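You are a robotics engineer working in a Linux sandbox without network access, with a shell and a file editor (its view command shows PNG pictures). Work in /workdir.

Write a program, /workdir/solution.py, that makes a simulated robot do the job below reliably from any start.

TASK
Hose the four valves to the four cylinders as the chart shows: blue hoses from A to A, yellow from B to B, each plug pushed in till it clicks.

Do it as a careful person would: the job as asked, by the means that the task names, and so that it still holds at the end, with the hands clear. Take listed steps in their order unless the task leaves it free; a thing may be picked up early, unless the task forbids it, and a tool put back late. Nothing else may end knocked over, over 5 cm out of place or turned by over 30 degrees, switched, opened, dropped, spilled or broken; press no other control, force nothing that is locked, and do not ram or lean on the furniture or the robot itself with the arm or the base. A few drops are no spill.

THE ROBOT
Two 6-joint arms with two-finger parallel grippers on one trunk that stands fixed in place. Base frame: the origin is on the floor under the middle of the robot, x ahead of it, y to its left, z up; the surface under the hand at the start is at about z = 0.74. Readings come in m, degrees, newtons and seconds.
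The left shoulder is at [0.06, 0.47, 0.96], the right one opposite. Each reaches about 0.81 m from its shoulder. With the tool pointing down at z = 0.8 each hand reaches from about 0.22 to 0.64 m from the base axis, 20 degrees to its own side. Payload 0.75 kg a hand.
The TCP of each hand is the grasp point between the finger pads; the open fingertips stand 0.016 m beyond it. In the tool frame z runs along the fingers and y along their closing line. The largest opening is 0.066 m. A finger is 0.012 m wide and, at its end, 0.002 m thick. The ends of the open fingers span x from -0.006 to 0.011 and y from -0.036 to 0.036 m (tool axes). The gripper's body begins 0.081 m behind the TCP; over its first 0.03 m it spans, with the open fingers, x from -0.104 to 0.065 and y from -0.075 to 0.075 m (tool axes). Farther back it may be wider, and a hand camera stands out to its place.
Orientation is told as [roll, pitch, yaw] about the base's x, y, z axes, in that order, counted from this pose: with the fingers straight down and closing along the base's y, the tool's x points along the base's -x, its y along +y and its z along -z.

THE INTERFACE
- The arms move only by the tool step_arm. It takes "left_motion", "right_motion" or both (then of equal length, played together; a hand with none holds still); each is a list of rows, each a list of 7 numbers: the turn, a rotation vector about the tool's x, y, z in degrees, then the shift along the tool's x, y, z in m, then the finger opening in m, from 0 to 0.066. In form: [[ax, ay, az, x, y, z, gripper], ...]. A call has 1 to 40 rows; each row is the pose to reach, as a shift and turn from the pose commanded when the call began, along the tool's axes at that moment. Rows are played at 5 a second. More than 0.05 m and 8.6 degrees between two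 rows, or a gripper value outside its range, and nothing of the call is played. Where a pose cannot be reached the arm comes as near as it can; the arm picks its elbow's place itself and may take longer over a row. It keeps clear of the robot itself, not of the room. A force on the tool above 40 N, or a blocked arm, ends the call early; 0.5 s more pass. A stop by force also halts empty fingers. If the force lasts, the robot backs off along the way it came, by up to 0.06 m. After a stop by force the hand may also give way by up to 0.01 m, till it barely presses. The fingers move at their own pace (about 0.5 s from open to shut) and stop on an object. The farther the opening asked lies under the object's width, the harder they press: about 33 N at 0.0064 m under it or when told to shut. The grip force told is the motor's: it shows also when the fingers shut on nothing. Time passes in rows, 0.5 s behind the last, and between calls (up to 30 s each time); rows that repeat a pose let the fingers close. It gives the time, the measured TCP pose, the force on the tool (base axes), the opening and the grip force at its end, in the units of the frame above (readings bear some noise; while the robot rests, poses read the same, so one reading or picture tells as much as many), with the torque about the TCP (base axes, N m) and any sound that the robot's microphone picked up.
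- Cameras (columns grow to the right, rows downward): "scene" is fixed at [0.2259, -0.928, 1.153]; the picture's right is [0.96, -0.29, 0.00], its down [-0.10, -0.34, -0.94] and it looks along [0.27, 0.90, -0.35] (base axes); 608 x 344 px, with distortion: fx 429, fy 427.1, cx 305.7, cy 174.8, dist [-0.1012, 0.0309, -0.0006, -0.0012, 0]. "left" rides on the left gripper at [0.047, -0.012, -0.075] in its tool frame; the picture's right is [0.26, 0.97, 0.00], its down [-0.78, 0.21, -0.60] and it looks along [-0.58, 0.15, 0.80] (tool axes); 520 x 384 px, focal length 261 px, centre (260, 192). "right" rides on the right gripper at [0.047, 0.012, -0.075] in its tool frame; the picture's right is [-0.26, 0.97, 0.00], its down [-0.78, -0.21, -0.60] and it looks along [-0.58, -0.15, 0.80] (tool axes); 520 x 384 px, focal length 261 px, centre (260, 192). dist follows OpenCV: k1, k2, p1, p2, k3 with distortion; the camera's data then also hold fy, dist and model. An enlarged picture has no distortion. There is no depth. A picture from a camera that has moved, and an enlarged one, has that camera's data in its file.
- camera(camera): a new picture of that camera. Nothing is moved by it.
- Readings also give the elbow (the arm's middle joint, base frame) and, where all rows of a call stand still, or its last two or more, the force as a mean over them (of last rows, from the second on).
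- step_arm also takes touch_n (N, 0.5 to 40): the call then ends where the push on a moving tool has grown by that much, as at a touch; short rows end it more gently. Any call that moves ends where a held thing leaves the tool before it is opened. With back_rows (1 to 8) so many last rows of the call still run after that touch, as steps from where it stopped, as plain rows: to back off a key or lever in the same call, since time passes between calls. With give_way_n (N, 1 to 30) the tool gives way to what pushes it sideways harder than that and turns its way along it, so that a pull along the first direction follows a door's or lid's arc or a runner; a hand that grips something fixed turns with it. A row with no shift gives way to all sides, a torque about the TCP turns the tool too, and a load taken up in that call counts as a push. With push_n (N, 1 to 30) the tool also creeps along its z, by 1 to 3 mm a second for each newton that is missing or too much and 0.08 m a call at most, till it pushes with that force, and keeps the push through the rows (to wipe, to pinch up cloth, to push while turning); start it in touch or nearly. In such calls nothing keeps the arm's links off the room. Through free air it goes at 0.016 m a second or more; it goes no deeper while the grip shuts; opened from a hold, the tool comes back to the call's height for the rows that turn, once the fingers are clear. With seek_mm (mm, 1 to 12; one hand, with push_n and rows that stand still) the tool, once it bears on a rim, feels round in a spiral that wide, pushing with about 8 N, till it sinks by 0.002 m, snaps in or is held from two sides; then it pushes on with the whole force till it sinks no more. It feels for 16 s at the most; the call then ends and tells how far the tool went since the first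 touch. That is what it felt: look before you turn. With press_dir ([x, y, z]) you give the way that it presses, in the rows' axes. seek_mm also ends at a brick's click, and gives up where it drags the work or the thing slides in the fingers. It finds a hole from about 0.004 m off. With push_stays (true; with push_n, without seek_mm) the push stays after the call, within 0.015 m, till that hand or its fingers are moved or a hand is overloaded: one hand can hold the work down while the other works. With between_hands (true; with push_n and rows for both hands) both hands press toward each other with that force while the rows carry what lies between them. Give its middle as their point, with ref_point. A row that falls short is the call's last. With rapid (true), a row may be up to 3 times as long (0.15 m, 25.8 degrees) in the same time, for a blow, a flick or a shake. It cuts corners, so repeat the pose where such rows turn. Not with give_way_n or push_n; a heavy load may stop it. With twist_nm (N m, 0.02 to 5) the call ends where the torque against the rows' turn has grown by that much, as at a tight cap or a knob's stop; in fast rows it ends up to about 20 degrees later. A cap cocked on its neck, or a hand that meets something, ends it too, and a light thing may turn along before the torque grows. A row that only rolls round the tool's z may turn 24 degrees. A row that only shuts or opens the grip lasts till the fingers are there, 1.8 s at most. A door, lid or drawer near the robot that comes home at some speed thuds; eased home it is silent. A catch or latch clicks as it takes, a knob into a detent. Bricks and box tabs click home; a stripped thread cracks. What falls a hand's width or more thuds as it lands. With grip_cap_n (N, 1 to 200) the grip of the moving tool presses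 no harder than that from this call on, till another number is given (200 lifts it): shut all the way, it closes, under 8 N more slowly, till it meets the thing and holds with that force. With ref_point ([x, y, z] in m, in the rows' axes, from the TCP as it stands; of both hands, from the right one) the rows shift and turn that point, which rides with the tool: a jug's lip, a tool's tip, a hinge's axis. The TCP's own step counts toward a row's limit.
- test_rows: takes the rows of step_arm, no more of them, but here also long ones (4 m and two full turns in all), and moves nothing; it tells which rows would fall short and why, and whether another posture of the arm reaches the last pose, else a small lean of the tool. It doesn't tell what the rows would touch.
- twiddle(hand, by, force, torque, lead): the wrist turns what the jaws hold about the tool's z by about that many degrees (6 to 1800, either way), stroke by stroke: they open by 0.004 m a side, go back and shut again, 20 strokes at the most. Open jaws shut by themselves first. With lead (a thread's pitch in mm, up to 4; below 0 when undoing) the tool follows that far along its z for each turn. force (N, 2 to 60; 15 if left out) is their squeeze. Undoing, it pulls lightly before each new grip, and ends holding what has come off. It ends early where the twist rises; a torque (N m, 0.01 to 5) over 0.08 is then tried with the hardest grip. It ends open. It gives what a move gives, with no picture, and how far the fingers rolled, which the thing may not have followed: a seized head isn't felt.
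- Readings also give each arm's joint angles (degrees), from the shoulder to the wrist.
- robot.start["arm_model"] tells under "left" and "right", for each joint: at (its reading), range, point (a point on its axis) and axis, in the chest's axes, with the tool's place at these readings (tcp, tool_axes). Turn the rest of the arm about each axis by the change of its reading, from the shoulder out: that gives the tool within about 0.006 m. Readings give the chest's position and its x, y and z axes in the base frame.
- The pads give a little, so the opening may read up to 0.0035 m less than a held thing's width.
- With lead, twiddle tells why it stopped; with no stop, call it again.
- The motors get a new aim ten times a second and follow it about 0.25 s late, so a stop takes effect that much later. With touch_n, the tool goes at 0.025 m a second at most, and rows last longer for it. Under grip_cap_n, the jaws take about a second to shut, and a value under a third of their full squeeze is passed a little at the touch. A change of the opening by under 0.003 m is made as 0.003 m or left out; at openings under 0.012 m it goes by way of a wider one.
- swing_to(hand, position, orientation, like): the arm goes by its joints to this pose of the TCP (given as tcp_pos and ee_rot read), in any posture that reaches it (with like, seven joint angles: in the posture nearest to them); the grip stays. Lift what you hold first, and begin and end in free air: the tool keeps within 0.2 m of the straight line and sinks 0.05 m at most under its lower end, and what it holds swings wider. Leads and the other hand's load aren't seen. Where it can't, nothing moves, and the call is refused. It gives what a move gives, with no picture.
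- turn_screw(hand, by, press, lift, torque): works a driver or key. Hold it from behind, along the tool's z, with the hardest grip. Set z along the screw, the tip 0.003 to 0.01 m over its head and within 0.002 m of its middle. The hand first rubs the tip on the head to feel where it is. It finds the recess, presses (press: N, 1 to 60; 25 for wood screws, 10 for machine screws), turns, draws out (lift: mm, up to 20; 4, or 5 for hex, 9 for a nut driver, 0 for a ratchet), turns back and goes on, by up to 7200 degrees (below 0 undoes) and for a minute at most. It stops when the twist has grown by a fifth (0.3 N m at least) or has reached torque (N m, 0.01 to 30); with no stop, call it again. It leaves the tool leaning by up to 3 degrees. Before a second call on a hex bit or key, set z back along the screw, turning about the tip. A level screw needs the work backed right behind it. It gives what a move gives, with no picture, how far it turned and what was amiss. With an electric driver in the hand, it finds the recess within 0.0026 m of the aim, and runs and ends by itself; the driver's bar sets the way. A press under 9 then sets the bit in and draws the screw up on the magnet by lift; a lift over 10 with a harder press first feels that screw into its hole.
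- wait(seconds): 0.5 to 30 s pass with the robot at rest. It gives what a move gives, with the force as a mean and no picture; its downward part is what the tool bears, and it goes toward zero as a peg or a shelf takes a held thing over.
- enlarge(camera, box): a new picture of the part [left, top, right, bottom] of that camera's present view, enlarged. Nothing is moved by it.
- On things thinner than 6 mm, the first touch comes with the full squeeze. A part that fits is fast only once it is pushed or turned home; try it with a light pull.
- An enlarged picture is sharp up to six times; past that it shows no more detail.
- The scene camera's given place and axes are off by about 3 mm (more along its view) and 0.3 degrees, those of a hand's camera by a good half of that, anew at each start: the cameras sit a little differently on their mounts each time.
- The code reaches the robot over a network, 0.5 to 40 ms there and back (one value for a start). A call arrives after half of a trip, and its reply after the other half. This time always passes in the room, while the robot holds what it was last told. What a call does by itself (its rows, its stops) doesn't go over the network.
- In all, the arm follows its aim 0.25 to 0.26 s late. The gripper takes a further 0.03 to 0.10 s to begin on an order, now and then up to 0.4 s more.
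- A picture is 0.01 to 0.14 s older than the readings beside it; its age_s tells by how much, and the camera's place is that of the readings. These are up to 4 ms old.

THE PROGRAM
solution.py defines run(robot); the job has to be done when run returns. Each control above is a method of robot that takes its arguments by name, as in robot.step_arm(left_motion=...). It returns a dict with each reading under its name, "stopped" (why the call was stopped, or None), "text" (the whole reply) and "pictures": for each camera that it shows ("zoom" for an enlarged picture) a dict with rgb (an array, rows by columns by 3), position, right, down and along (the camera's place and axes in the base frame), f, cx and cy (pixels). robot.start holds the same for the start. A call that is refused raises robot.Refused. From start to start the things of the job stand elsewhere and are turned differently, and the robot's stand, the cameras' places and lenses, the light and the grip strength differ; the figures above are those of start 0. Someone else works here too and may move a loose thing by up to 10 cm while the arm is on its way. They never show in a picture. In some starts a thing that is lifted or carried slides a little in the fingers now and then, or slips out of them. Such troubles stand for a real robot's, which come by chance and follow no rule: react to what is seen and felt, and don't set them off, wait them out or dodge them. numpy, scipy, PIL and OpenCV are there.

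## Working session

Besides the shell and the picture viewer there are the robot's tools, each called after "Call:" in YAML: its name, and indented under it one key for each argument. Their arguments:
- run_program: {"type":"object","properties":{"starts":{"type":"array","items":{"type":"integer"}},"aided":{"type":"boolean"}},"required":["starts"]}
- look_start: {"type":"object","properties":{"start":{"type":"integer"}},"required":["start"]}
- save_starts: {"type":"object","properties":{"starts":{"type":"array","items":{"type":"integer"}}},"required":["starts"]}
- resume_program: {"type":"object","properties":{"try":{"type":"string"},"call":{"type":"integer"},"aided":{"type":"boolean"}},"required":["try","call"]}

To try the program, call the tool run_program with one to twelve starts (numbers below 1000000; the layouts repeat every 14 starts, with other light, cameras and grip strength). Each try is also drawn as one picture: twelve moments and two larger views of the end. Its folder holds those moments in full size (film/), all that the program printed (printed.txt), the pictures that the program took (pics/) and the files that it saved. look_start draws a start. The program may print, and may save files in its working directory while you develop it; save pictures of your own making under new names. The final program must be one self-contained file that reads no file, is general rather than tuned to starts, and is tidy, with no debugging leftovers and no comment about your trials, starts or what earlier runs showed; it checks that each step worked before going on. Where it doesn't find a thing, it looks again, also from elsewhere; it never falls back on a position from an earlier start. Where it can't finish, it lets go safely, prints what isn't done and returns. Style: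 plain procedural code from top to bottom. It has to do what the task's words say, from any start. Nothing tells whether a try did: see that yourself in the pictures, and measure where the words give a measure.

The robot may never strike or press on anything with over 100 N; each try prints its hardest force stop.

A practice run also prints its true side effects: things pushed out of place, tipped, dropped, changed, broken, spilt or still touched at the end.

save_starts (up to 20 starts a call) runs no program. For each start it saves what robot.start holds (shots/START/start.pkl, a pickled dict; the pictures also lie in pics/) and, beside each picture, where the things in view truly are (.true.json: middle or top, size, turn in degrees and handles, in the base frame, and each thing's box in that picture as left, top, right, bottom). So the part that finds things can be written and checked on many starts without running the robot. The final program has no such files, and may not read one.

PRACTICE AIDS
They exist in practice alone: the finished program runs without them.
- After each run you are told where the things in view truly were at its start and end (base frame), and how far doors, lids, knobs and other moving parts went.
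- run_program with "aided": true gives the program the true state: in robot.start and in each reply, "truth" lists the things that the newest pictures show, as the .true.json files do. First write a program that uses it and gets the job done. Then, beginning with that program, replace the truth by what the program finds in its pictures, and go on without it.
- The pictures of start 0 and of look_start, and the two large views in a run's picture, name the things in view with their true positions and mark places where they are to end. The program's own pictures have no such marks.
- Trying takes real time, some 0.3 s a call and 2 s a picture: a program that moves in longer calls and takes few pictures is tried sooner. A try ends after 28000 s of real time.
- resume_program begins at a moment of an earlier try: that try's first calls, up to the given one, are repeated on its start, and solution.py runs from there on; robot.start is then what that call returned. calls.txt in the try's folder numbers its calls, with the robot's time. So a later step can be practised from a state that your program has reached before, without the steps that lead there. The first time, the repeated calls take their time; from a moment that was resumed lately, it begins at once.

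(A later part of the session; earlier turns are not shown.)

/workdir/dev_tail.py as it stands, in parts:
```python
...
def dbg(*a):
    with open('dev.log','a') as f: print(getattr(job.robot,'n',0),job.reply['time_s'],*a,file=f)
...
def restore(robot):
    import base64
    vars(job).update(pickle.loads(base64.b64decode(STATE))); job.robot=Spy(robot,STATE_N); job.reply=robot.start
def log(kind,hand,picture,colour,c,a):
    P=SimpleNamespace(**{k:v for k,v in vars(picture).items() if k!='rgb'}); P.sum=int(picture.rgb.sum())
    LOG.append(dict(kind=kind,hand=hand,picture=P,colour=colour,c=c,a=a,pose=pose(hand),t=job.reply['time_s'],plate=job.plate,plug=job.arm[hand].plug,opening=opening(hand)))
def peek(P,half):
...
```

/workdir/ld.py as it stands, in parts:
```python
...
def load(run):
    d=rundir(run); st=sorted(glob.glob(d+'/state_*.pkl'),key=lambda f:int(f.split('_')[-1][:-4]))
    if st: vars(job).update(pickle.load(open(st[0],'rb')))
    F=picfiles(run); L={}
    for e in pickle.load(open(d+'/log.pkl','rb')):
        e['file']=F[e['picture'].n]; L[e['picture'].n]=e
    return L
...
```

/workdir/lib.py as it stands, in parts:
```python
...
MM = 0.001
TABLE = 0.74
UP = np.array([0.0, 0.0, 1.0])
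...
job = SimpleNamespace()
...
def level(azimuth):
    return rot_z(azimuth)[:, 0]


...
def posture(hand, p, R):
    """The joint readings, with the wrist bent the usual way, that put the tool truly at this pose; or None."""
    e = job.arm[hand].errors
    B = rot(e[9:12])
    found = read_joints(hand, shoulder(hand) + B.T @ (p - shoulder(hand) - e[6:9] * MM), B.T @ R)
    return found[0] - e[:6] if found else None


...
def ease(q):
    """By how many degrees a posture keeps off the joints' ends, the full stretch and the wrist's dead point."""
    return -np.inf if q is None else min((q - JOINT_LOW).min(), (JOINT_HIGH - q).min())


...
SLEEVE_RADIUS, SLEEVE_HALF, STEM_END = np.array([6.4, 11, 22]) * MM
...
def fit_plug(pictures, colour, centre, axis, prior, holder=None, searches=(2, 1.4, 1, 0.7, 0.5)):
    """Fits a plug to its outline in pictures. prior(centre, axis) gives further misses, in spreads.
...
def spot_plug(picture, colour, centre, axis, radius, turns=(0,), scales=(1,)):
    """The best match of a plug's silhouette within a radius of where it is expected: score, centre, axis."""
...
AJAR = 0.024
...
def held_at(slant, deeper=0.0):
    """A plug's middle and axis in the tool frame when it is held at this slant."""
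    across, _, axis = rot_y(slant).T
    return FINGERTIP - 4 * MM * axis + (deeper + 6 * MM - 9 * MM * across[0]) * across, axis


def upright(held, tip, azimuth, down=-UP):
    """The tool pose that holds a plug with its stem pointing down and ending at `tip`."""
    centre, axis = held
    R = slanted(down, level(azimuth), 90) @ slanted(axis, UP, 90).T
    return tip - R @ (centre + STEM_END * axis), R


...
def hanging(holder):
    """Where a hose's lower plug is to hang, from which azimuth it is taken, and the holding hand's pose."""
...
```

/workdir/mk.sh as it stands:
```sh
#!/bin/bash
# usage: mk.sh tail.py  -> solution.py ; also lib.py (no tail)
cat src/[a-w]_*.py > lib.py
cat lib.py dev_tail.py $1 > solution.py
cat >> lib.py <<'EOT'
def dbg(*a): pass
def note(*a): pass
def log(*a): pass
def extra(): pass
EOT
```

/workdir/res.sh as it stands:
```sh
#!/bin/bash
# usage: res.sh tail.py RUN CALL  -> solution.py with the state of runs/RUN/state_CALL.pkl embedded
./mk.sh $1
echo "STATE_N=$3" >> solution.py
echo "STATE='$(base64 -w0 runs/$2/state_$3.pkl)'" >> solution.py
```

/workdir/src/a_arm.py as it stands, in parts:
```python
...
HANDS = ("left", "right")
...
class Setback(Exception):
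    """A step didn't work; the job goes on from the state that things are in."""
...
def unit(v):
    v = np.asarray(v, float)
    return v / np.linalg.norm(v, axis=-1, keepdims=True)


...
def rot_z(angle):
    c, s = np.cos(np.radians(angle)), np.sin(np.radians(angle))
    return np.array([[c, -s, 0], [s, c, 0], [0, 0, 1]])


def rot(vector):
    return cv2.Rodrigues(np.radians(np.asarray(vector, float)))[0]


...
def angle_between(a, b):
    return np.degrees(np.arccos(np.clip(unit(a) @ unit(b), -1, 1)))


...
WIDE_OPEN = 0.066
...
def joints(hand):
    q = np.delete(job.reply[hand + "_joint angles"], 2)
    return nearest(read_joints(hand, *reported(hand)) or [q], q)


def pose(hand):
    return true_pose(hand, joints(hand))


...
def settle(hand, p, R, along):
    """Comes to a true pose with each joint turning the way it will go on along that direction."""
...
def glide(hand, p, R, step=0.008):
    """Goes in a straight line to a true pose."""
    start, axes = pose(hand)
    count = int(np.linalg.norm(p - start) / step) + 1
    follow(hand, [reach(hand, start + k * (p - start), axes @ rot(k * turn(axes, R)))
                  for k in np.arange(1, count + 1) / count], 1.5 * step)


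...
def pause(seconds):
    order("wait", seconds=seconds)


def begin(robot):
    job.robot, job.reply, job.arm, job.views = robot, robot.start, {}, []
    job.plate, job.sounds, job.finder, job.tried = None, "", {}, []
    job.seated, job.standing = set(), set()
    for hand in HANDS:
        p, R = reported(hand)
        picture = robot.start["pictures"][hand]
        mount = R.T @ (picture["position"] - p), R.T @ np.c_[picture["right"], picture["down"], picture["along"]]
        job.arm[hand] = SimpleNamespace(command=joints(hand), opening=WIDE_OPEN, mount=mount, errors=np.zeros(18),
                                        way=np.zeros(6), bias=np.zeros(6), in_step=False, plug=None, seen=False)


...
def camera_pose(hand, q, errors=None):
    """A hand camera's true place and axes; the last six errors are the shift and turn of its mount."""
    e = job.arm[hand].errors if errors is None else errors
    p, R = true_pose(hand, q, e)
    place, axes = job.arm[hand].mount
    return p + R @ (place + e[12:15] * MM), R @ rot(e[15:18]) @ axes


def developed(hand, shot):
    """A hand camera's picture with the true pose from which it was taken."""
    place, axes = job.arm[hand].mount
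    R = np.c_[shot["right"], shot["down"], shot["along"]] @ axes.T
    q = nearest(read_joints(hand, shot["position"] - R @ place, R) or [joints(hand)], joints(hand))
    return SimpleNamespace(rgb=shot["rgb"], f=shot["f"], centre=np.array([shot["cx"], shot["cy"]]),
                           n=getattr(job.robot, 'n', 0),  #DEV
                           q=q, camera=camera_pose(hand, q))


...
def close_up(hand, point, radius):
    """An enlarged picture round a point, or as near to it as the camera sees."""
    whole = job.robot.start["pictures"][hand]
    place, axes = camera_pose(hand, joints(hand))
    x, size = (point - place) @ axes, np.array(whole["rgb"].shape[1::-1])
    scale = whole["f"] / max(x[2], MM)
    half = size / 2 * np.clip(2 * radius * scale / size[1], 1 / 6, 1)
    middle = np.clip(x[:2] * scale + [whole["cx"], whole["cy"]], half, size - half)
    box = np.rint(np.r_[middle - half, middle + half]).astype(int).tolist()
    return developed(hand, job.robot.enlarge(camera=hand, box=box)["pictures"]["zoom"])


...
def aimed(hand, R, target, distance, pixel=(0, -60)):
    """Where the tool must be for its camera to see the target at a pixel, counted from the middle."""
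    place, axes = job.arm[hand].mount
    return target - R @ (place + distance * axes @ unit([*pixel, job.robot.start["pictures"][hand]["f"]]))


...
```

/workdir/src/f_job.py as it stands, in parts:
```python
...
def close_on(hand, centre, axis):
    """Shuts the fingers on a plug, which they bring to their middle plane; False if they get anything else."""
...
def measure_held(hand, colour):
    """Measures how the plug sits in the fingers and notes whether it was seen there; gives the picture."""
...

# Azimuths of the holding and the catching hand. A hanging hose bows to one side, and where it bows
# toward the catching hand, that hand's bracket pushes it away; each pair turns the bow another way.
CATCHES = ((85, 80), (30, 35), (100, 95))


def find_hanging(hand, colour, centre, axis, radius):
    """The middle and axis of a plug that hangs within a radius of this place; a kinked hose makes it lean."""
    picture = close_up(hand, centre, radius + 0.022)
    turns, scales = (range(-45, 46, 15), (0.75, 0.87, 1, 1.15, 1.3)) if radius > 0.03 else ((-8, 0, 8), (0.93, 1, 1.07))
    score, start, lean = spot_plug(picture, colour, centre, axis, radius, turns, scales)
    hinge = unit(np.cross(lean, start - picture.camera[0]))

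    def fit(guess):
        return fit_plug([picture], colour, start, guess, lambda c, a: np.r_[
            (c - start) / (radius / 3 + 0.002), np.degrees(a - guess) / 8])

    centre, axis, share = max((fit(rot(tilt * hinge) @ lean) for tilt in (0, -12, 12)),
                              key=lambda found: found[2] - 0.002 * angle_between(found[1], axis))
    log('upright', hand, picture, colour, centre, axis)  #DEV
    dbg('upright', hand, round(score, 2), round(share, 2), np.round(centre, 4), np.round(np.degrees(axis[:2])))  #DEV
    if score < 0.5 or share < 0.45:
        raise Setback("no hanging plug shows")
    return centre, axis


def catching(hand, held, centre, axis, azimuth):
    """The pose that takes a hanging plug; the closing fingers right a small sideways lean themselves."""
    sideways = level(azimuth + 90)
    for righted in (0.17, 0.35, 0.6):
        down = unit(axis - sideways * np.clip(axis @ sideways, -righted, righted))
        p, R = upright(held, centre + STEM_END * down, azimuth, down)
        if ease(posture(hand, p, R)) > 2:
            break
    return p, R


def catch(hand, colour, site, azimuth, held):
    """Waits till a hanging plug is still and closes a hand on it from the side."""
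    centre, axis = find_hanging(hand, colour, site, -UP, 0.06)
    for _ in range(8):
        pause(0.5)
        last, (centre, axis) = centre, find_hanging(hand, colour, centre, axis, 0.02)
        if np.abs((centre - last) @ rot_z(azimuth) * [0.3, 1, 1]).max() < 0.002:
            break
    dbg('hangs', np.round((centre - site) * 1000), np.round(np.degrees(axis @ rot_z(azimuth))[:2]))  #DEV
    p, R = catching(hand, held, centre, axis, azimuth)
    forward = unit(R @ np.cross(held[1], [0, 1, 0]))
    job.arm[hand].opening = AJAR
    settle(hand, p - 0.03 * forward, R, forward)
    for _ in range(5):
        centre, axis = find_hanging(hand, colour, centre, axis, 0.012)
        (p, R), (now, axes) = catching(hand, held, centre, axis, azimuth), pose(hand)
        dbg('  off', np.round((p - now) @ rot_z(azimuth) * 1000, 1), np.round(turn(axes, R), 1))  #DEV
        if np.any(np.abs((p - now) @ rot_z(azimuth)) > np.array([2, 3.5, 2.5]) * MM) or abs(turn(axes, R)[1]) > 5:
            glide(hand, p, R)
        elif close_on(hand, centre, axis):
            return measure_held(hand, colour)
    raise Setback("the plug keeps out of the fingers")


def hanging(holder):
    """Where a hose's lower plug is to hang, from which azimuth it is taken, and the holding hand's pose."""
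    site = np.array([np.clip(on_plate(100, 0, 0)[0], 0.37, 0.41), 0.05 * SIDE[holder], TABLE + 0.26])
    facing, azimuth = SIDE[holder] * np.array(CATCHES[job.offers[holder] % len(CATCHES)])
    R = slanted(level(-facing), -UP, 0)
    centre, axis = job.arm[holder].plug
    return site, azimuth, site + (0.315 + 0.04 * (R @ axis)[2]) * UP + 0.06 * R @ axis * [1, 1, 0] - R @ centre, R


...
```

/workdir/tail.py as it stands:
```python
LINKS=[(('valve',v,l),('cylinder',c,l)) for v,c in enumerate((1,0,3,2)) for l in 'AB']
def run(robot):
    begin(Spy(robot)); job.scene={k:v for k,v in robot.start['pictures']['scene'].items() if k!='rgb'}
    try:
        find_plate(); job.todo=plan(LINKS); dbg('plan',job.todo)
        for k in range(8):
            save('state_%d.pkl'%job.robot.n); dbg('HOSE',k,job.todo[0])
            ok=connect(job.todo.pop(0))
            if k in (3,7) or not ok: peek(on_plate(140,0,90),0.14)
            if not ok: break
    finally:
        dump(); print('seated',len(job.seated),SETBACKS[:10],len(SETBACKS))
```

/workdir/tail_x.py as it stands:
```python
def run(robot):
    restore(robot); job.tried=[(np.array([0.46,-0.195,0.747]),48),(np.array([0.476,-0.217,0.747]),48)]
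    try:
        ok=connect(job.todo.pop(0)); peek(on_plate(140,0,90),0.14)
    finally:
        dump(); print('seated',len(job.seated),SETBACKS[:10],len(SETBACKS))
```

```bash
cd /workdir && python3 - <<'EOF'
from ld import *
import lib
load('022_start66')
h='right'; job.arm[h].plug=held_at(48,1.5*MM); job.arm[h].errors[:]=0; job.arm['left'].errors[:]=0
for x0 in (0.255,0.355):
    job.plate=(np.array([x0,0,TABLE]),np.eye(3))
    for f in (65,70,85,100,105):
        lib.CATCHES=((f,80),); job.offers={h:0}
        site,az,over,R=hanging(h); q=posture(h,over,R); print(x0,f,None if q is None else q.round(),ease(q).round())
    for az in (20,35,50,65,80,95,110):
        q=posture('left',*upright(held_at(48),site-STEM_END*UP,-az)); q2=posture('left',*upright(held_at(48),site-STEM_END*UP-0.09*level(-az),-az)); print(' catcher',az,q.round(),round(ease(q)),round(ease(q2)))
# picks whose way to the hanging pose has a big roll
for d in sorted(glob.glob('runs/02[012]*')):
    N=[e for e in pickle.load(open(d+'/notes.pkl','rb')) if e[0]=='play']; last={}
    for e in N:
        for hand in e[2][0]:
            q=e[3][hand][0]; held=0.009<e[3][hand][3]<0.013
            if held and hand in last and last[hand][1] and abs((q-last[hand][0])[[3,5]].sum())>200: print(d[5:],e[5],hand,last[hand][0].round(),q.round())
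            last[hand]=q,held
EOF
```

```text
0.255 65 [ 48.   1.  73.  48.  23. 134.] 11.0
0.255 70 [ 46.   2.  72.  59.  29. 125.] 17.0
0.255 85 [ 40.   8.  65.  73.  47. 114.] 35.0
0.255 100 [ 36.  17.  52.  80.  66. 114.] 27.0
0.255 105 [ 36.  21.  46.  81.  71. 115.] 21.0
 catcher 20 [ 71.  29.  70. -44.  55.  68.] 39 45
 catcher 35 [ 67.  24.  79. -37.  40.  53.] 28 28
 catcher 50 [ 62.  21.  84. -19.  30.  25.] 18 13
 catcher 65 [ 57.  20.  84.  12.  28. -16.] 16 10
 catcher 80 [ 52.  23.  80.  34.  38. -48.] 26 24
 catcher 95 [ 48.  28.  72.  43.  52. -66.] 40 41
 catcher 110 [ 46.  35.  59.  46.  68. -76.] 33 40
0.355 65 [ 44.   7.  65.  53.  27. 131.] 15.0
0.355 70 [ 42.   9.  64.  60.  33. 124.] 21.0
0.355 85 [ 37.  15.  54.  73.  52. 117.] 29.0
0.355 100 [ 33.  27.  35.  79.  69. 120.] 10.0
0.355 105 [ 33.  35.  21.  80.  75. 125.] -4.0
 catcher 20 [ 66.  32.  64. -42.  54.  63.] 36 42
 catcher 35 [ 63.  27.  73. -33.  40.  46.] 28 25
 catcher 50 [ 58.  25.  77. -12.  31.  16.] 19 11
 catcher 65 [ 53.  25.  77.  17.  32. -22.] 20 13
 catcher 80 [ 49.  28.  72.  35.  42. -50.] 30 28
 catcher 95 [ 45.  34.  62.  43.  57. -65.] 34 45
 catcher 110 [ 43.  44.  45.  45.  74. -73.] 20 33
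020_start28 55 left [ 37.  16.  57.  58.  58. 121.] [ 16.   7. 106.  53.  64. -99.]
020_start28 108 left [ 37.  16.  57.  58.  58. 122.] [ 16.   7. 107.  53.  63. -98.]
020_start28 161 left [ 37.  17.  56.  58.  58. 122.] [ 17.   8. 105.  53.  63. -97.]
020_start28 626 right [ 37.  16.  55.  60.  57. 122.] [ 17.   6. 104.  52.  63. -96.]
020_start28 697 right [ 37.  16.  56.  60.  56. 122.] [ 17.   6. 104.  52.  63. -95.]
020_start28 754 right [ 37.  15.  57.  60.  56. 120.] [ 17.   7. 105.  52.  62. -96.]
020_start28 805 right [ 37.  15.  56.  60.  57. 122.] [ 17.   5. 105.  51.  63. -96.]
020_start29 55 left [ 41.   8.  68.  58.  51. 120.] [  19.   -2.  118.   57.   59. -101.]
020_start29 115 left [ 41.   8.  67.  58.  51. 121.] [ 19.  -0. 115.  54.  59. -99.]
020_start29 260 left [ 41.   9.  67.  58.  52. 121.] [  18.    1.  115.   59.   60. -101.]
020_start29 318 right [ 42.   8.  68.  56.  51. 123.] [ 21.  -0. 114.  51.  59. -93.]
020_start29 369 right [ 42.   8.  68.  57.  51. 123.] [ 20.  -0. 115.  50.  59. -94.]
020_start29 423 right [ 42.   8.  68.  56.  51. 123.] [ 21.  -0. 114.  50.  58. -93.]
020_start29 475 right [ 42.   8.  69.  56.  51. 123.] [ 20.  -1. 115.  51.  59. -94.]
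020_start30 55 left [ 40.   9.  67.  58.  55. 118.] [  18.    1.  114.   55.   63. -101.]
020_start30 118 left [ 40.   9.  67.  58.  54. 118.] [  18.    0.  114.   54.   63. -101.]
020_start30 177 left [ 40.   9.  67.  58.  54. 118.] [  18.    1.  113.   55.   63. -101.]
020_start30 234 left [ 40.   8.  67.  58.  54. 118.] [ 18.   0. 113.  54.  63. -99.]
020_start30 288 right [ 44.   8.  68.  54.  49. 123.] [ 22.   0. 114.  49.  57. -93.]
020_start30 342 right [ 44.   8.  68.  54.  49. 123.] [ 24.  -0. 114.  48.  56. -92.]
020_start30 393 right [ 44.   9.  67.  54.  49. 123.] [ 23.   0. 113.  48.  56. -94.]
020_start30 446 right [ 44.   9.  67.  54.  49. 123.] [ 22.   0. 113.  48.  57. -93.]
020_start31 54 left [ 43.   9.  66.  56.  51. 123.] [ 20.  -0. 115.  53.  59. -97.]
020_start31 104 left [ 43.   9.  67.  56.  51. 123.] [ 21.  -0. 115.  53.  59. -97.]
020_start31 143 left [ 53.  35.  99. -67.  32. -77.] [30.  6. 75. 48. 61. 88.]
020_start31 156 left [ 43.   9.  67.  56.  51. 123.] [ 24.   4. 109.  53.  57. -92.]
020_start31 211 left [ 43.   9.  66.  56.  51. 124.] [ 21.   0. 114.  53.  59. -97.]
020_start31 275 right [ 42.   9.  66.  53.  55. 122.] [ 21.  -0. 114.  48.  62. -95.]
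020_start31 326 right [ 43.   9.  66.  52.  54. 122.] [ 20.  -0. 114.  48.  62. -96.]
020_start31 379 right [ 43.   9.  67.  52.  54. 122.] [ 21.   1. 115.  51.  61. -97.]
020_start32 71 left [ 41.   8.  68.  58.  54. 121.] [ 18.  -1. 116.  56.  62. -99.]
020_start32 128 left [ 41.   8.  68.  58.  53. 122.] [ 20.  -2. 118.  55.  61. -98.]
020_start32 180 left [ 41.   8.  68.  59.  54. 121.] [ 18.  -0. 115.  55.  62. -99.]
020_start32 645 right [ 43.   8.  68.  56.  51. 122.] [  19.    1.  116.   55.   59. -100.]
020_start32 700 right [ 43.   8.  69.  56.  51. 122.] [ 21.   0. 114.  50.  59. -95.]
020_start32 751 right [ 43.   8.  68.  56.  51. 122.] [ 21.   1. 113.  49.  58. -93.]
020_start32 801 right [ 43.   9.  67.  56.  51. 122.] [ 21.   1. 113.  49.  58. -94.]
020_start33 55 left [ 38.  17.  55.  57.  58. 127.] [ 18.   6. 108.  55.  62. -95.]
020_start33 105 left [ 38.  17.  55.  57.  57. 127.] [ 19.   8. 104.  52.  62. -92.]
020_start33 161 left [ 34.  35. 100. -70.  26. -81.] [12.  0. 81. 50. 75. 80.]
020_start36 55 left [ 42.   9.  67.  56.  52. 126.] [ 20.  -1. 115.  53.  59. -93.]
020_start36 109 left [ 42.   9.  67.  56.  52. 126.] [ 19.  -0. 115.  54.  60. -95.]
020_start36 160 left [ 42.   9.  67.  56.  51. 126.] [  16.   11.  125.   90.   69. -130.]
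020_start36 180 right [ 43.   9.  68.  54.  52. 125.] [ 26.   2. 111.  51.  57. -88.]
020_start36 233 left [ 42.   9.  67.  56.  52. 125.] [ 19.   1. 115.  56.  60. -96.]
020_start36 295 right [ 43.   9.  67.  54.  52. 125.] [ 21.  -0. 114.  49.  60. -92.]
020_start36 364 right [ 43.   8.  67.  54.  52. 125.] [ 21.   1. 115.  52.  59. -95.]
020_start36 419 right [ 43.   8.  67.  54.  52. 126.] [ 23.   0. 114.  49.  58. -91.]
020_start36 471 right [ 43.   8.  68.  55.  51. 125.] [ 22.  -0. 114.  49.  59. -92.]
020_start37 67 left [ 40.   8.  68.  63.  52. 116.] [  19.   -2.  118.   60.   59. -102.]
020_start37 124 left [ 39.   7.  69.  63.  53. 116.] [  16.   -1.  116.   59.   61. -103.]
020_start37 180 left [ 40.   8.  68.  62.  53. 117.] [  16.   -0.  116.   60.   61. -103.]
020_start37 661 right [ 41.   8.  69.  61.  51. 120.] [  17.    0.  117.   59.   59. -104.]
020_start37 724 right [ 41.   8.  69.  62.  51. 120.] [  17.    0.  117.   60.   59. -104.]
020_start37 778 right [ 40.   7.  69.  62.  51. 119.] [ 18.  -0. 115.  55.  60. -98.]
020_start37 837 right [ 41.   7.  69.  61.  51. 119.] [ 19.  -0. 115.  55.  59. -97.]
020_start40 57 left [ 38.  16.  56.  59.  54. 127.] [ 16.   7. 107.  55.  61. -95.]
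020_start40 61 left [ 16.   7. 107.  55.  61. -95.] [ 38.  16.  56.  58.  54. 127.]
020_start40 76 left [ 38.  16.  55.  58.  54. 127.] [ 21.   6. 107.  56.  57. -92.]
020_start40 129 left [ 38.  16.  56.  59.  54. 126.] [ 17.   7. 106.  54.  60. -94.]
020_start40 187 left [ 38.  16.  56.  58.  54. 127.] [ 17.   7. 106.  54.  60. -94.]
020_start40 244 left [ 38.  16.  56.  59.  54. 126.] [ 16.   7. 106.  56.  60. -95.]
020_start40 299 right [ 39.  16.  57.  54.  55. 122.] [ 18.   7. 106.  50.  61. -97.]
020_start40 352 right [ 39.  16.  57.  54.  55. 122.] [ 18.   7. 106.  49.  61. -98.]
020_start40 405 right [ 39.  16.  57.  54.  56. 122.] [ 18.   6. 105.  46.  62. -94.]
020_start40 456 right [ 39.  16.  57.  54.  55. 122.] [ 20.   6. 105.  46.  61. -94.]
021_start42 55 left [ 36.  15.  53.  72.  53. 117.] [ 17.   1. 103.  50.  68. -90.]
021_start42 110 left [ 36.  14.  55.  73.  53. 116.] [ 17.   3. 101.  51.  68. -91.]
021_start42 159 left [ 36.  15.  53.  72.  53. 117.] [ 17.   4. 100.  50.  69. -90.]
021_start42 211 left [ 36.  15.  54.  73.  53. 116.] [ 17.   4. 101.  50.  68. -90.]
021_start42 275 right [ 37.  15.  53.  73.  51. 117.] [ 18.   3. 100.  50.  67. -89.]
021_start42 346 right [ 37.  15.  52.  73.  51. 117.] [ 18.   4. 100.  49.  66. -89.]
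021_start42 400 right [ 37.  15.  52.  73.  51. 117.] [ 18.   4.  99.  49.  67. -88.]
021_start42 451 right [ 35.  14.  52.  73.  53. 118.] [ 17.   1. 103.  56.  67. -94.]
021_start43 55 left [ 40.   7.  64.  73.  48. 113.] [ 20.  -3. 108.  49.  65. -89.]
021_start43 106 left [ 39.   7.  64.  74.  48. 113.] [ 19.  -3. 108.  50.  65. -89.]
021_start43 157 left [ 40.   7.  64.  73.  48. 114.] [ 20.  -3. 108.  49.  65. -89.]
021_start43 210 left [ 40.   8.  64.  73.  48. 114.] [ 21.  -6. 110.  48.  64. -87.]
021_start43 265 right [ 41.   7.  64.  71.  47. 116.] [ 22.  -6. 111.  47.  63. -86.]
021_start43 319 right [ 41.   7.  65.  71.  47. 116.] [ 21.  -3. 109.  48.  64. -87.]
021_start43 377 right [ 41.   7.  65.  71.  47. 116.] [ 22.  -4. 109.  47.  64. -87.]
021_start43 431 right [ 41.   8.  64.  71.  47. 116.] [ 21.  -3. 109.  47.  64. -87.]
021_start45 53 left [ 37.  15.  53.  71.  51. 119.] [ 18.   4. 100.  49.  67. -88.]
021_start45 92 left [ 51.  32. 106. -77.  23. -76.] [30.  2. 76. 51. 56. 76.]
021_start45 107 left [ 38.  16.  52.  71.  51. 119.] [ 23.   8.  96.  49.  63. -85.]
021_start45 158 left [ 38.  15.  53.  71.  51. 119.] [ 18.   2. 104.  51.  66. -90.]
021_start45 219 left [ 38.  15.  53.  71.  51. 119.] [ 20.   1. 103.  49.  66. -87.]
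021_start45 273 right [ 38.  15.  53.  67.  54. 118.] [ 18.   3. 101.  46.  70. -89.]
021_start45 323 right [ 38.  16.  53.  67.  54. 118.] [ 19.   1. 104.  46.  69. -88.]
021_start45 377 right [ 37.  15.  54.  67.  54. 117.] [ 18.   3. 100.  45.  70. -88.]
021_start45 426 right [ 38.  15.  54.  67.  54. 117.] [ 19.   4. 101.  48.  69. -91.]
021_start46 55 left [ 39.   8.  64.  73.  50. 114.] [ 19.  -3. 108.  49.  67. -88.]
021_start46 116 left [ 39.   7.  65.  73.  50. 114.] [ 19.  -2. 107.  49.  68. -87.]
021_start46 165 left [ 39.   8.  64.  73.  50. 115.] [ 19.  -2. 107.  50.  67. -89.]
021_start46 222 left [ 39.   7.  64.  73.  50. 114.] [ 19.  -3. 108.  49.  67. -87.]
021_start46 278 right [ 41.   7.  64.  71.  47. 115.] [ 22.  -3. 108.  47.  64. -85.]
021_start46 330 right [ 42.   7.  64.  71.  47. 116.] [ 23.  -3. 107.  47.  64. -84.]
021_start46 385 right [ 41.   7.  64.  71.  47. 116.] [ 21.  -3. 108.  47.  64. -86.]
021_start46 437 right [ 41.   7.  65.  71.  47. 115.] [ 22.  -3. 108.  47.  64. -85.]
021_start47 53 left [ 37.  14.  55.  72.  52. 120.] [ 19.   4. 100.  48.  67. -85.]
021_start47 104 left [ 37.  14.  55.  71.  52. 121.] [ 17.   4.  99.  49.  69. -85.]
021_start47 154 left [ 37.  15.  53.  71.  52. 122.] [ 18.   4. 100.  49.  68. -86.]
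021_start47 248 left [ 36.  14.  54.  71.  53. 122.] [ 17.   3. 101.  50.  69. -85.]
021_start47 252 right [ 49.  30.  68.  34.  44. -46.] [ 37.  16.  53.  73.  52. 119.]
021_start47 264 right [ 37.  16.  53.  73.  52. 119.] [ 22.   5.  99.  51.  65. -86.]
021_start47 268 right [ 22.   5.  99.  51.  65. -86.] [ 36.  15.  53.  72.  53. 119.]
021_start47 280 right [ 36.  15.  53.  72.  53. 119.] [ 23.   4.  95.  45.  67. -77.]
021_start47 284 right [ 23.   4.  95.  45.  67. -77.] [ 37.  15.  53.  72.  52. 119.]
021_start47 298 right [ 37.  15.  53.  72.  52. 119.] [ 23.   4.  98.  50.  65. -82.]
021_start47 302 right [ 23.   4.  98.  50.  65. -82.] [ 36.  15.  54.  73.  52. 118.]
021_start47 316 right [ 36.  15.  54.  73.  52. 118.] [ 22.   4.  99.  51.  65. -82.]
021_start47 320 right [ 22.   4.  99.  51.  65. -82.] [ 37.  15.  53.  72.  52. 119.]
021_start47 334 right [ 37.  15.  53.  72.  52. 119.] [ 22.   4.  98.  50.  65. -82.]
021_start47 338 right [ 22.   4.  98.  50.  65. -82.] [ 36.  15.  54.  72.  52. 119.]
021_start47 352 right [ 36.  15.  54.  72.  52. 119.] [ 22.   4.  99.  50.  65. -82.]
021_start47 356 right [ 22.   4.  99.  50.  65. -82.] [ 36.  15.  54.  73.  52. 119.]
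021_start47 370 right [ 36.  15.  54.  73.  52. 119.] [ 22.   4.  99.  51.  65. -82.]
021_start47 374 right [ 22.   4.  99.  51.  65. -82.] [ 37.  15.  53.  72.  52. 119.]
021_start47 388 right [ 37.  15.  53.  72.  52. 119.] [ 22.   4.  98.  51.  65. -82.]
021_start47 392 right [ 22.   4.  98.  51.  65. -82.] [ 36.  15.  54.  72.  52. 119.]
021_start47 406 right [ 36.  15.  54.  72.  52. 119.] [ 22.   3.  99.  50.  65. -82.]
021_start47 410 right [ 22.   3.  99.  50.  65. -82.] [ 37.  14.  55.  73.  52. 118.]
021_start47 424 right [ 37.  14.  55.  73.  52. 118.] [ 23.   3. 100.  50.  65. -82.]
021_start47 428 right [ 23.   3. 100.  50.  65. -82.] [ 37.  15.  54.  72.  52. 119.]
021_start47 440 right [ 37.  15.  54.  72.  52. 119.] [ 22.   4.  99.  50.  65. -82.]
021_start47 444 right [ 22.   4.  99.  50.  65. -82.] [ 37.  15.  54.  72.  52. 119.]
021_start47 458 right [ 37.  15.  54.  72.  52. 119.] [ 23.   4.  99.  50.  65. -82.]
021_start47 462 right [ 23.   4.  99.  50.  65. -82.] [ 36.  15.  53.  72.  53. 119.]
021_start47 476 right [ 36.  15.  53.  72.  53. 119.] [ 22.   4.  99.  50.  65. -82.]
021_start47 480 right [ 22.   4.  99.  50.  65. -82.] [ 37.  15.  54.  72.  52. 119.]
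021_start47 494 right [ 37.  15.  54.  72.  52. 119.] [ 23.   4.  99.  51.  65. -82.]
021_start47 498 right [ 23.   4.  99.  51.  65. -82.] [ 37.  15.  54.  72.  52. 119.]
021_start47 510 right [ 37.  15.  54.  72.  52. 119.] [ 23.   3.  99.  50.  65. -81.]
021_start47 514 right [ 23.   3.  99.  50.  65. -81.] [ 36.  15.  54.  73.  52. 118.]
021_start47 528 right [ 36.  15.  54.  73.  52. 118.] [ 23.   3.  99.  51.  65. -82.]
021_start47 532 right [ 23.   3.  99.  51.  65. -82.] [ 37.  15.  54.  72.  52. 119.]
021_start47 546 right [ 37.  15.  54.  72.  52. 119.] [ 23.   3. 100.  51.  65. -82.]
021_start47 550 right [ 23.   3. 100.  51.  65. -82.] [ 37.  14.  54.  72.  52. 119.]
021_start47 566 right [ 37.  14.  54.  72.  52. 119.] [ 23.   3.  99.  50.  65. -82.]
021_start47 570 right [ 23.   3.  99.  50.  65. -82.] [ 37.  15.  54.  72.  52. 119.]
021_start47 584 right [ 37.  15.  54.  72.  52. 119.] [ 23.   3.  99.  50.  65. -82.]
021_start48 57 left [ 37.  15.  54.  72.  53. 116.] [ 18.   2. 102.  50.  69. -90.]
021_start48 116 left [ 37.  14.  54.  73.  53. 116.] [ 61.   8.  58. -44.  40. -86.]
021_start48 127 left [  59.    8.   63.  -61.   35. -125.] [34. 19. 37. 54. 67. 73.]
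021_start48 140 left [ 33.  27.  33.  78.  71. 120.] [ 19.  -1. 105.  49.  68. -87.]
021_start48 191 left [ 37.  15.  53.  72.  53. 117.] [ 19.   4. 100.  49.  69. -89.]
021_start48 241 left [ 36.  14.  54.  73.  53. 116.] [ 18.   3. 100.  50.  69. -89.]
021_start48 295 right [ 36.  14.  54.  74.  54. 120.] [ 18.   4. 100.  50.  69. -84.]
021_start48 348 right [ 36.  14.  55.  74.  53. 119.] [ 18.   3. 101.  49.  69. -84.]
021_start48 410 right [ 36.  14.  56.  74.  54. 119.] [ 18.   1. 104.  50.  68. -85.]
021_start48 458 right [  37.   23.  123. -107.   20.  -48.] [15. -7. 84. 43. 67. 73.]
021_start48 471 right [ 36.  14.  53.  73.  54. 121.] [ 21.   8.  94.  48.  68. -81.]
021_start49 55 left [ 40.   7.  64.  74.  46. 114.] [ 20.  -5. 111.  52.  63. -89.]
021_start49 111 left [ 39.   7.  65.  74.  46. 114.] [ 18.  -4. 109.  52.  64. -90.]
021_start49 115 left [ 18.  -4. 109.  52.  64. -90.] [ 39.   8.  64.  74.  47. 115.]
021_start49 129 left [ 39.   8.  64.  74.  47. 115.] [ 23.  -4. 109.  52.  61. -86.]
021_start49 181 left [ 40.   8.  64.  74.  46. 115.] [ 19.  -4. 109.  51.  64. -89.]
021_start49 231 left [ 39.   7.  65.  74.  46. 114.] [ 19.  -3. 109.  52.  64. -90.]
021_start49 294 right [ 41.   7.  65.  69.  46. 114.] [ 22.  -3. 108.  46.  63. -87.]
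021_start49 342 right [ 41.   7.  65.  69.  46. 115.] [ 21.  -4. 109.  47.  63. -88.]
021_start49 392 right [ 41.   7.  64.  69.  46. 115.] [ 22.  -5. 110.  45.  62. -86.]
021_start49 447 right [ 41.   8.  64.  70.  46. 115.] [ 67.   6.  63. -52.  41. -82.]
021_start49 458 right [  66.    5.   69.  -71.   36. -118.] [39. 16. 44. 52. 62. 77.]
021_start49 471 right [ 37.  18.  51.  76.  64. 115.] [ 23.  -7. 113.  47.  62. -87.]
021_start51 55 left [ 38.   6.  65.  78.  49. 109.] [ 18.  -5. 113.  60.  64. -96.]
021_start51 108 left [ 38.   6.  66.  78.  48. 110.] [ 18.  -4. 109.  54.  66. -92.]
021_start51 157 left [ 38.   7.  65.  77.  49. 110.] [ 17.  -3. 109.  56.  66. -94.]
021_start51 215 left [ 38.   6.  65.  78.  49. 109.] [ 17.  -4. 108.  54.  66. -92.]
021_start51 269 right [ 39.   7.  64.  76.  48. 114.] [ 19.  -3. 108.  52.  65. -89.]
021_start51 323 right [ 39.   7.  65.  76.  48. 113.] [ 19.  -4. 108.  51.  65. -88.]
021_start51 377 right [ 39.   7.  64.  76.  48. 113.] [  16.    1.  115.   73.   64. -107.]
021_start51 434 right [ 39.   7.  65.  76.  48. 113.] [ 19.  -3. 108.  52.  65. -89.]
021_start52 54 left [ 40.   7.  64.  74.  48. 114.] [ 21.  -6. 111.  52.  63. -88.]
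021_start52 103 left [ 40.   7.  64.  74.  48. 114.] [ 20.  -4. 109.  52.  64. -89.]
021_start52 151 left [ 40.   7.  64.  74.  48. 114.] [ 20.  -4. 110.  53.  64. -89.]
021_start52 201 left [ 40.   7.  65.  74.  47. 114.] [ 19.  -3. 109.  52.  65. -90.]
021_start52 254 right [ 40.   7.  64.  72.  49. 119.] [ 66.   5.  62. -49.  43. -76.]
021_start52 265 right [  65.    5.   69.  -69.   38. -112.] [37. 15. 43. 54. 65. 82.]
021_start52 286 right [ 40.   8.  64.  72.  49. 119.] [ 66.   6.  61. -49.  44. -77.]
021_start52 297 right [  65.    5.   68.  -69.   39. -113.] [38. 16. 43. 54. 65. 82.]
021_start52 318 right [ 40.   8.  64.  72.  49. 120.] [ 66.   6.  62. -50.  43. -76.]
021_start52 329 right [  65.    5.   68.  -69.   39. -113.] [38. 16. 43. 54. 65. 82.]
021_start52 350 right [ 40.   8.  64.  72.  49. 120.] [ 66.   6.  61. -49.  44. -77.]
021_start52 361 right [  65.    5.   68.  -68.   39. -113.] [38. 16. 43. 54. 65. 82.]
021_start52 385 right [ 40.   8.  64.  72.  49. 120.] [ 30.   0. 102.  46.  61. -72.]
021_start52 389 right [ 30.   0. 102.  46.  61. -72.] [ 40.   7.  65.  71.  49. 120.]
021_start53 57 left [ 40.   6.  66.  74.  48. 114.] [ 20.  -4. 109.  50.  65. -87.]
021_start53 108 left [ 39.   7.  64.  73.  49. 116.] [ 19.  -4. 109.  50.  66. -87.]
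021_start53 166 left [ 40.   7.  65.  74.  48. 115.] [ 21.  -4. 108.  48.  64. -85.]
021_start53 218 left [ 39.   7.  65.  74.  48. 115.] [ 20.  -4. 109.  49.  65. -87.]
021_start53 274 right [ 39.   7.  65.  76.  48. 112.] [ 19.  -6. 111.  52.  66. -90.]
021_start53 327 right [ 39.   7.  65.  76.  49. 112.] [ 18.  -4. 108.  51.  67. -89.]
021_start53 376 right [ 51.  26. 117. -84.  26. -76.] [25. -5. 83. 49. 59. 66.]
021_start53 402 right [ 38.   6.  65.  76.  49. 112.] [ 64.   3.  64. -45.  43. -84.]
021_start53 504 right [ 39.   7.  65.  76.  49. 112.] [ 19.  -3. 108.  52.  66. -90.]
021_start54 55 left [ 36.  15.  54.  73.  50. 120.] [ 17.   3. 101.  51.  66. -86.]
021_start54 103 left [ 36.  15.  53.  73.  50. 121.] [ 17.   3. 101.  51.  66. -86.]
021_start54 157 left [ 36.  15.  52.  73.  50. 121.] [ 18.   3. 101.  51.  66. -86.]
021_start54 206 left [ 36.  15.  53.  73.  50. 121.] [ 17.   4. 100.  50.  66. -87.]
021_start54 266 right [ 37.  15.  54.  69.  51. 117.] [ 18.   4. 102.  49.  66. -91.]
021_start54 318 right [ 38.  15.  54.  68.  50. 117.] [ 19.   4.  99.  44.  66. -87.]
021_start54 367 right [ 37.  15.  55.  69.  51. 116.] [ 17.   4. 102.  51.  66. -95.]
021_start54 426 right [ 38.  14.  55.  69.  50. 116.] [ 19.   3. 101.  44.  66. -87.]
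021_start55 55 left [ 35.  14.  55.  75.  54. 118.] [ 16.   3. 101.  52.  70. -87.]
021_start55 110 left [ 35.  13.  56.  76.  54. 117.] [ 16.   2. 101.  51.  70. -87.]
021_start55 165 left [ 35.  13.  56.  76.  54. 117.] [ 16.   2. 101.  51.  70. -87.]
021_start55 221 left [ 35.  13.  56.  76.  53. 117.] [ 16.   3. 101.  52.  70. -88.]
021_start55 275 right [ 37.  14.  55.  74.  50. 118.] [ 19.   3. 101.  50.  66. -86.]
021_start55 325 right [ 37.  13.  55.  74.  50. 118.] [ 18.   1. 102.  50.  67. -86.]
021_start55 376 right [ 36.  13.  56.  74.  51. 118.] [ 18.   2. 101.  50.  67. -87.]
021_start55 430 right [ 36.  13.  56.  74.  50. 118.] [ 18.   2. 101.  50.  67. -86.]
022_start47 55 left [ 37.  15.  54.  71.  52. 121.] [ 18.   4. 100.  48.  68. -85.]
022_start47 106 left [ 37.  14.  54.  71.  52. 121.] [ 18.   4. 100.  48.  68. -85.]
022_start47 156 left [ 37.  15.  53.  71.  53. 121.] [ 18.   4. 100.  49.  68. -85.]
022_start47 206 left [ 36.  14.  54.  72.  53. 122.] [ 17.   3. 100.  49.  69. -86.]
022_start47 264 right [ 36.  15.  54.  73.  52. 119.] [ 19.   2. 102.  48.  67. -84.]
022_start47 315 right [ 36.  15.  54.  73.  53. 119.] [ 18.   4.  99.  49.  69. -86.]
022_start47 366 right [ 37.  15.  53.  72.  52. 119.] [ 18.   4.  99.  48.  68. -86.]
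022_start47 416 right [ 37.  15.  52.  71.  53. 120.] [ 18.   2. 101.  48.  69. -87.]
022_start52 54 left [ 40.   7.  65.  75.  47. 114.] [ 21.  -5. 111.  52.  63. -89.]
022_start52 108 left [ 40.   7.  65.  74.  48. 114.] [ 20.  -4. 110.  52.  64. -89.]
022_start52 159 left [ 40.   7.  65.  74.  48. 115.] [ 20.  -4. 109.  52.  64. -89.]
022_start52 207 left [ 40.   7.  64.  74.  47. 114.] [ 65.   5.  63. -47.  42. -82.]
022_start52 218 left [  64.    4.   68.  -65.   38. -119.] [36. 15. 44. 57. 64. 76.]
022_start52 231 left [ 36.  18.  50.  81.  65. 114.] [ 22.  -7. 113.  51.  63. -86.]
022_start52 286 right [ 40.   7.  64.  71.  49. 120.] [ 20.  -3. 104.  47.  68. -80.]
022_start52 341 right [ 40.   7.  64.  71.  49. 120.] [ 20.  -3. 108.  48.  66. -83.]
022_start52 392 right [ 40.   7.  64.  71.  49. 119.] [ 19.  -4. 109.  48.  67. -83.]
022_start52 447 right [ 40.   7.  64.  71.  49. 120.] [ 20.  -3. 108.  47.  66. -82.]
022_start56 55 left [ 36.  14.  55.  73.  53. 116.] [ 17.   1. 103.  49.  68. -90.]
022_start56 106 left [ 36.  14.  55.  72.  53. 116.] [ 17.   3. 100.  50.  69. -90.]
022_start56 157 left [ 36.  14.  55.  73.  53. 116.] [ 17.   4. 100.  50.  69. -90.]
022_start56 211 left [ 36.  14.  55.  72.  53. 116.] [ 17.   4. 100.  50.  69. -90.]
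022_start56 273 right [ 37.  14.  54.  74.  51. 116.] [ 19.   2. 102.  50.  65. -88.]
022_start56 327 right [ 37.  14.  54.  74.  51. 116.] [ 18.   4.  99.  50.  67. -89.]
022_start56 382 right [ 36.  15.  53.  74.  51. 116.] [ 17.   4.  99.  50.  67. -88.]
022_start56 446 right [ 36.  14.  54.  74.  52. 116.] [ 16.   3. 100.  51.  68. -90.]
022_start57 55 left [ 40.   8.  64.  73.  48. 114.] [ 18.  -2. 113.  62.  64. -99.]
022_start57 110 left [ 39.   7.  64.  73.  48. 115.] [ 19.  -3. 109.  52.  65. -92.]
022_start57 164 left [ 40.   7.  64.  73.  48. 114.] [ 20.  -3. 108.  48.  65. -88.]
022_start57 221 left [ 40.   7.  64.  73.  47. 114.] [ 21.  -6. 110.  49.  64. -88.]
022_start57 307 right [ 40.   7.  64.  71.  47. 116.] [ 21.  -6. 110.  47.  64. -86.]
022_start57 359 right [ 41.   8.  64.  71.  47. 116.] [ 21.  -3. 108.  46.  65. -85.]
022_start57 434 right [ 41.   7.  64.  71.  47. 116.] [ 21.  -3. 108.  47.  65. -86.]
022_start57 485 right [ 41.   7.  64.  71.  47. 116.] [ 20.  -4. 110.  52.  63. -89.]
022_start58 55 left [ 36.  14.  55.  73.  54. 113.] [ 17.   1. 103.  49.  69. -91.]
022_start58 105 left [ 35.  14.  55.  73.  54. 113.] [ 17.   3. 101.  49.  70. -91.]
022_start58 156 left [ 36.  14.  55.  73.  54. 113.] [ 17.   3. 100.  49.  70. -91.]
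022_start58 211 left [ 36.  14.  55.  73.  54. 113.] [ 17.   3. 101.  50.  70. -93.]
022_start58 266 right [ 39.  14.  55.  68.  49. 118.] [ 22.   1. 102.  45.  63. -86.]
022_start58 326 right [ 39.  14.  55.  69.  49. 118.] [ 21.   3. 100.  44.  65. -86.]
022_start58 376 right [ 39.  14.  55.  68.  49. 118.] [ 21.   3. 100.  44.  65. -86.]
022_start58 431 right [ 39.  14.  55.  68.  49. 118.] [ 21.   3. 100.  44.  65. -86.]
022_start59 55 left [ 38.  15.  53.  71.  51. 118.] [ 19.   3. 101.  49.  67. -88.]
022_start59 93 left [ 51.  32. 106. -77.  23. -77.] [30.  2. 76. 51. 55. 76.]
022_start59 106 left [ 38.  15.  54.  71.  51. 118.] [ 23.   8.  94.  49.  65. -83.]
022_start59 159 left [ 37.  15.  53.  71.  52. 119.] [ 19.   1. 103.  50.  66. -88.]
022_start59 216 left [ 38.  15.  54.  71.  51. 118.] [ 20.   1. 103.  49.  66. -87.]
022_start59 269 right [ 37.  15.  54.  68.  54. 117.] [ 19.   3. 101.  44.  70. -89.]
022_start59 321 right [ 38.  15.  55.  68.  54. 117.] [ 19.   1. 104.  44.  69. -88.]
022_start59 370 right [ 37.  15.  54.  68.  54. 117.] [ 20.   4. 101.  44.  69. -88.]
022_start59 425 right [ 38.  15.  54.  68.  54. 117.] [ 20.   2. 101.  44.  69. -88.]
022_start61 53 left [ 37.  15.  54.  72.  52. 120.] [ 19.   4. 100.  48.  67. -83.]
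022_start61 108 left [ 37.  15.  54.  71.  52. 121.] [ 18.   4. 100.  48.  68. -84.]
022_start61 159 left [ 37.  15.  54.  71.  52. 121.] [ 18.   4. 100.  48.  68. -85.]
022_start61 213 left [ 36.  14.  53.  71.  53. 122.] [ 18.   2. 100.  47.  69. -85.]
022_start61 268 right [ 36.  15.  53.  72.  53. 119.] [ 19.   2. 102.  50.  67. -86.]
022_start61 319 right [ 36.  15.  53.  72.  52. 119.] [ 18.   4.  99.  49.  68. -86.]
022_start61 370 right [ 36.  15.  54.  72.  52. 119.] [ 18.   4.  98.  49.  69. -86.]
022_start66 56 left [ 40.   7.  64.  75.  48. 114.] [ 20.  -6. 112.  53.  64. -90.]
022_start66 115 left [ 40.   7.  65.  74.  47. 115.] [  17.    0.  118.   76.   64. -110.]
022_start66 165 left [ 40.   7.  65.  75.  47. 114.] [ 20.  -4. 110.  52.  64. -88.]
022_start66 224 left [ 40.   7.  65.  75.  47. 114.] [ 22.  -6. 110.  50.  64. -86.]
022_start66 278 right [ 40.   7.  65.  72.  49. 119.] [ 21.  -3. 105.  46.  68. -79.]
022_start66 328 right [ 40.   7.  64.  71.  49. 120.] [ 20.  -4. 109.  47.  66. -83.]
022_start66 389 right [ 40.   7.  64.  71.  49. 120.] [ 66.   5.  63. -50.  43. -76.]
022_start66 400 right [  65.    5.   68.  -69.   39. -113.] [37. 15. 44. 54. 65. 81.]
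022_start66 413 right [ 37.  17.  51.  78.  66. 119.] [ 22.  -8. 113.  45.  65. -80.]
022_start66 463 right [ 40.   7.  65.  72.  48. 119.] [ 20.  -3. 108.  47.  66. -82.]
```

```bash
cd /workdir && python3 - <<'EOF'
s=open('src/f_job.py').read()
a=s.index('# Azimuths of the holding'); b=s.index('def catching(')
s=s[:a]+'''# Azimuths of the holding and the catching hand. A hanging hose bows to one side, and where it bows
# toward the catching hand, that hand's bracket pushes it away; each pair turns the bow another way.
# Under 65 the holder's wrist would roll right round and wind the hose on the fingers.
CATCHES = ((85, 80), (70, 35), (98, 95))


def find_hanging(hand, colour, centre, axis, radius, turns=(0,)):
    """The middle and axis of a plug that hangs within a radius of this place, or None."""
    picture = close_up(hand, centre, radius + 0.022)
    scales = (0.75, 0.87, 1, 1.15, 1.3) if radius > 0.03 else (0.93, 1, 1.07)
    tilts, spread = ((0, -12, 12), 8) if len(turns) > 1 else ((0,), 3)
    score, start, lean = spot_plug(picture, colour, centre, axis, radius, turns, scales)
    hinge = unit(np.cross(lean, start - picture.camera[0]))

    def fit(guess):
        return fit_plug([picture], colour, start, guess, lambda c, a: np.r_[
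            (c - start) / (radius / 3 + 0.002), np.degrees(a - guess) / spread])

    centre, axis, share = max((fit(rot(tilt * hinge) @ lean) for tilt in tilts),
                              key=lambda found: found[2] - 0.002 * angle_between(found[1], axis))
    log('upright', hand, picture, colour, centre, axis)  #DEV
    dbg('upright', hand, round(score, 2), round(share, 2), np.round(centre, 4), np.round(np.degrees(axis[:2])))  #DEV
    return (centre, axis) if score > 0.5 and share > 0.45 else None


def at_rest(hand, colour, site, azimuth):
    """Waits till the hanging plug is still; gives its middle and axis, which leans if the hose is kinked."""
    last, misses = None, 0
    for _ in range(10):
        found = last and find_hanging(hand, colour, *last, 0.02, (-8, 0, 8))
        if found and angle_between(found[1], last[1]) < 4 and \\
                np.abs((found[0] - last[0]) @ rot_z(azimuth) * [0.3, 1, 1]).max() < 0.002:
            return found
        last = found or find_hanging(hand, colour, site, -UP, 0.07, range(-45, 46, 15))
        misses += last is None
        if misses == 3:
            break
        pause(0.5)
    if last is None:
        raise Setback("no hanging plug shows")
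    return last


'''+s[b:]
a=s.index('def catch('); b=s.index('def hanging(')
s=s[:a]+'''def catch(hand, colour, site, azimuth, held):
    """Closes a hand on the hanging plug from the side."""
    centre, axis = at_rest(hand, colour, site, azimuth)
    dbg('hangs', np.round((centre - site) * 1000), np.round(np.degrees(axis @ rot_z(azimuth))[:2]))  #DEV
    p, R = catching(hand, held, centre, axis, azimuth)
    forward = R @ np.cross(held[1], [0, 1, 0])
    job.arm[hand].opening = AJAR
    settle(hand, p - 0.03 * forward, R, forward)
    for _ in range(6):
        found = find_hanging(hand, colour, centre, axis, 0.012)
        if not found:
            break
        centre, p = found[0], found[0] - R @ held[0]
        dbg('  off', np.round((p - pose(hand)[0]) @ rot_z(azimuth) * 1000, 1))  #DEV
        if np.any(np.abs((p - pose(hand)[0]) @ rot_z(azimuth)) > np.array([2, 3.5, 2.5]) * MM):
            glide(hand, p, R)
        elif close_on(hand, *found):
            return measure_held(hand, colour)
    raise Setback("the plug keeps out of the fingers")


'''+s[b:]
open('src/f_job.py','w').write(s)

s=open('src/a_arm.py').read()
s=s.replace('''        job.arm[hand] = SimpleNamespace(command=joints(hand), opening=WIDE_OPEN, mount=mount, errors=np.zeros(18),
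                                        way=np.zeros(6), bias=np.zeros(6), in_step=False, plug=None, seen=False)
''','''        job.arm[hand] = SimpleNamespace(command=joints(hand), opening=WIDE_OPEN, way=np.zeros(6), bias=np.zeros(6),
                                        in_step=False, errors=np.zeros(18), mount=mount, lens=lens_of(picture),
                                        plug=None, seen=False)
''')
s=s.replace('''def developed(hand, shot):''','''def lens_of(shot):
    return SimpleNamespace(f=shot["f"], centre=np.array([shot["cx"], shot["cy"]]), size=np.array(shot["rgb"].shape[1::-1]))


def developed(hand, shot):''')
s=s.replace('''    return SimpleNamespace(rgb=shot["rgb"], f=shot["f"], centre=np.array([shot["cx"], shot["cy"]]),
                           n=getattr(job.robot, 'n', 0),  #DEV
                           q=q, camera=camera_pose(hand, q))
''','''    return SimpleNamespace(rgb=shot["rgb"], q=q, camera=camera_pose(hand, q), **vars(lens_of(shot)),
                           n=getattr(job.robot, 'n', 0),  #DEV
                           )
''')
s=s.replace('''    whole = job.robot.start["pictures"][hand]
    place, axes = camera_pose(hand, joints(hand))
    x, size = (point - place) @ axes, np.array(whole["rgb"].shape[1::-1])
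    scale = whole["f"] / max(x[2], MM)
    half = size / 2 * np.clip(2 * radius * scale / size[1], 1 / 6, 1)
    middle = np.clip(x[:2] * scale + [whole["cx"], whole["cy"]], half, size - half)
''','''    lens, (place, axes) = job.arm[hand].lens, camera_pose(hand, joints(hand))
    x = (point - place) @ axes
    scale = lens.f / max(x[2], MM)
    half = lens.size / 2 * np.clip(2 * radius * scale / lens.size[1], 1 / 6, 1)
    middle = np.clip(x[:2] * scale + lens.centre, half, lens.size - half)
''')
s=s.replace('''job.robot.start["pictures"][hand]["f"]]''','''job.arm[hand].lens.f]''')
open('src/a_arm.py','w').write(s)
s=open('dev_tail.py').read()
s=s.replace("job.reply=robot.start\n","""job.reply=robot.start
    for h in HANDS:
        if not hasattr(job.arm[h],'lens'): job.arm[h].lens=SimpleNamespace(f=LENS_F[h],centre=np.array([260.,192.]),size=np.array([520,384]))
""")
open('dev_tail.py','w').write(s)
EOF
ls runs/022_start61/pics | head -5; python3 - <<'EOF'
from ld import *
L=load('022_start61')
print({e['hand']:(e['picture'].f,e['picture'].centre) for e in L.values() if e['kind']=='survey'})
EOF
```

```text
000_left.json
000_left.png
000_right.json
000_right.png
000_scene.json
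{'left': (260.9, array([260., 192.])), 'right': (260.9, array([260., 192.]))}
```

```bash
cd /workdir && sed -i 's/f=LENS_F\[h\]/f=260.9/' dev_tail.py && ./res.sh tail_x.py 022_start61 398
```

```text
(no output)
```

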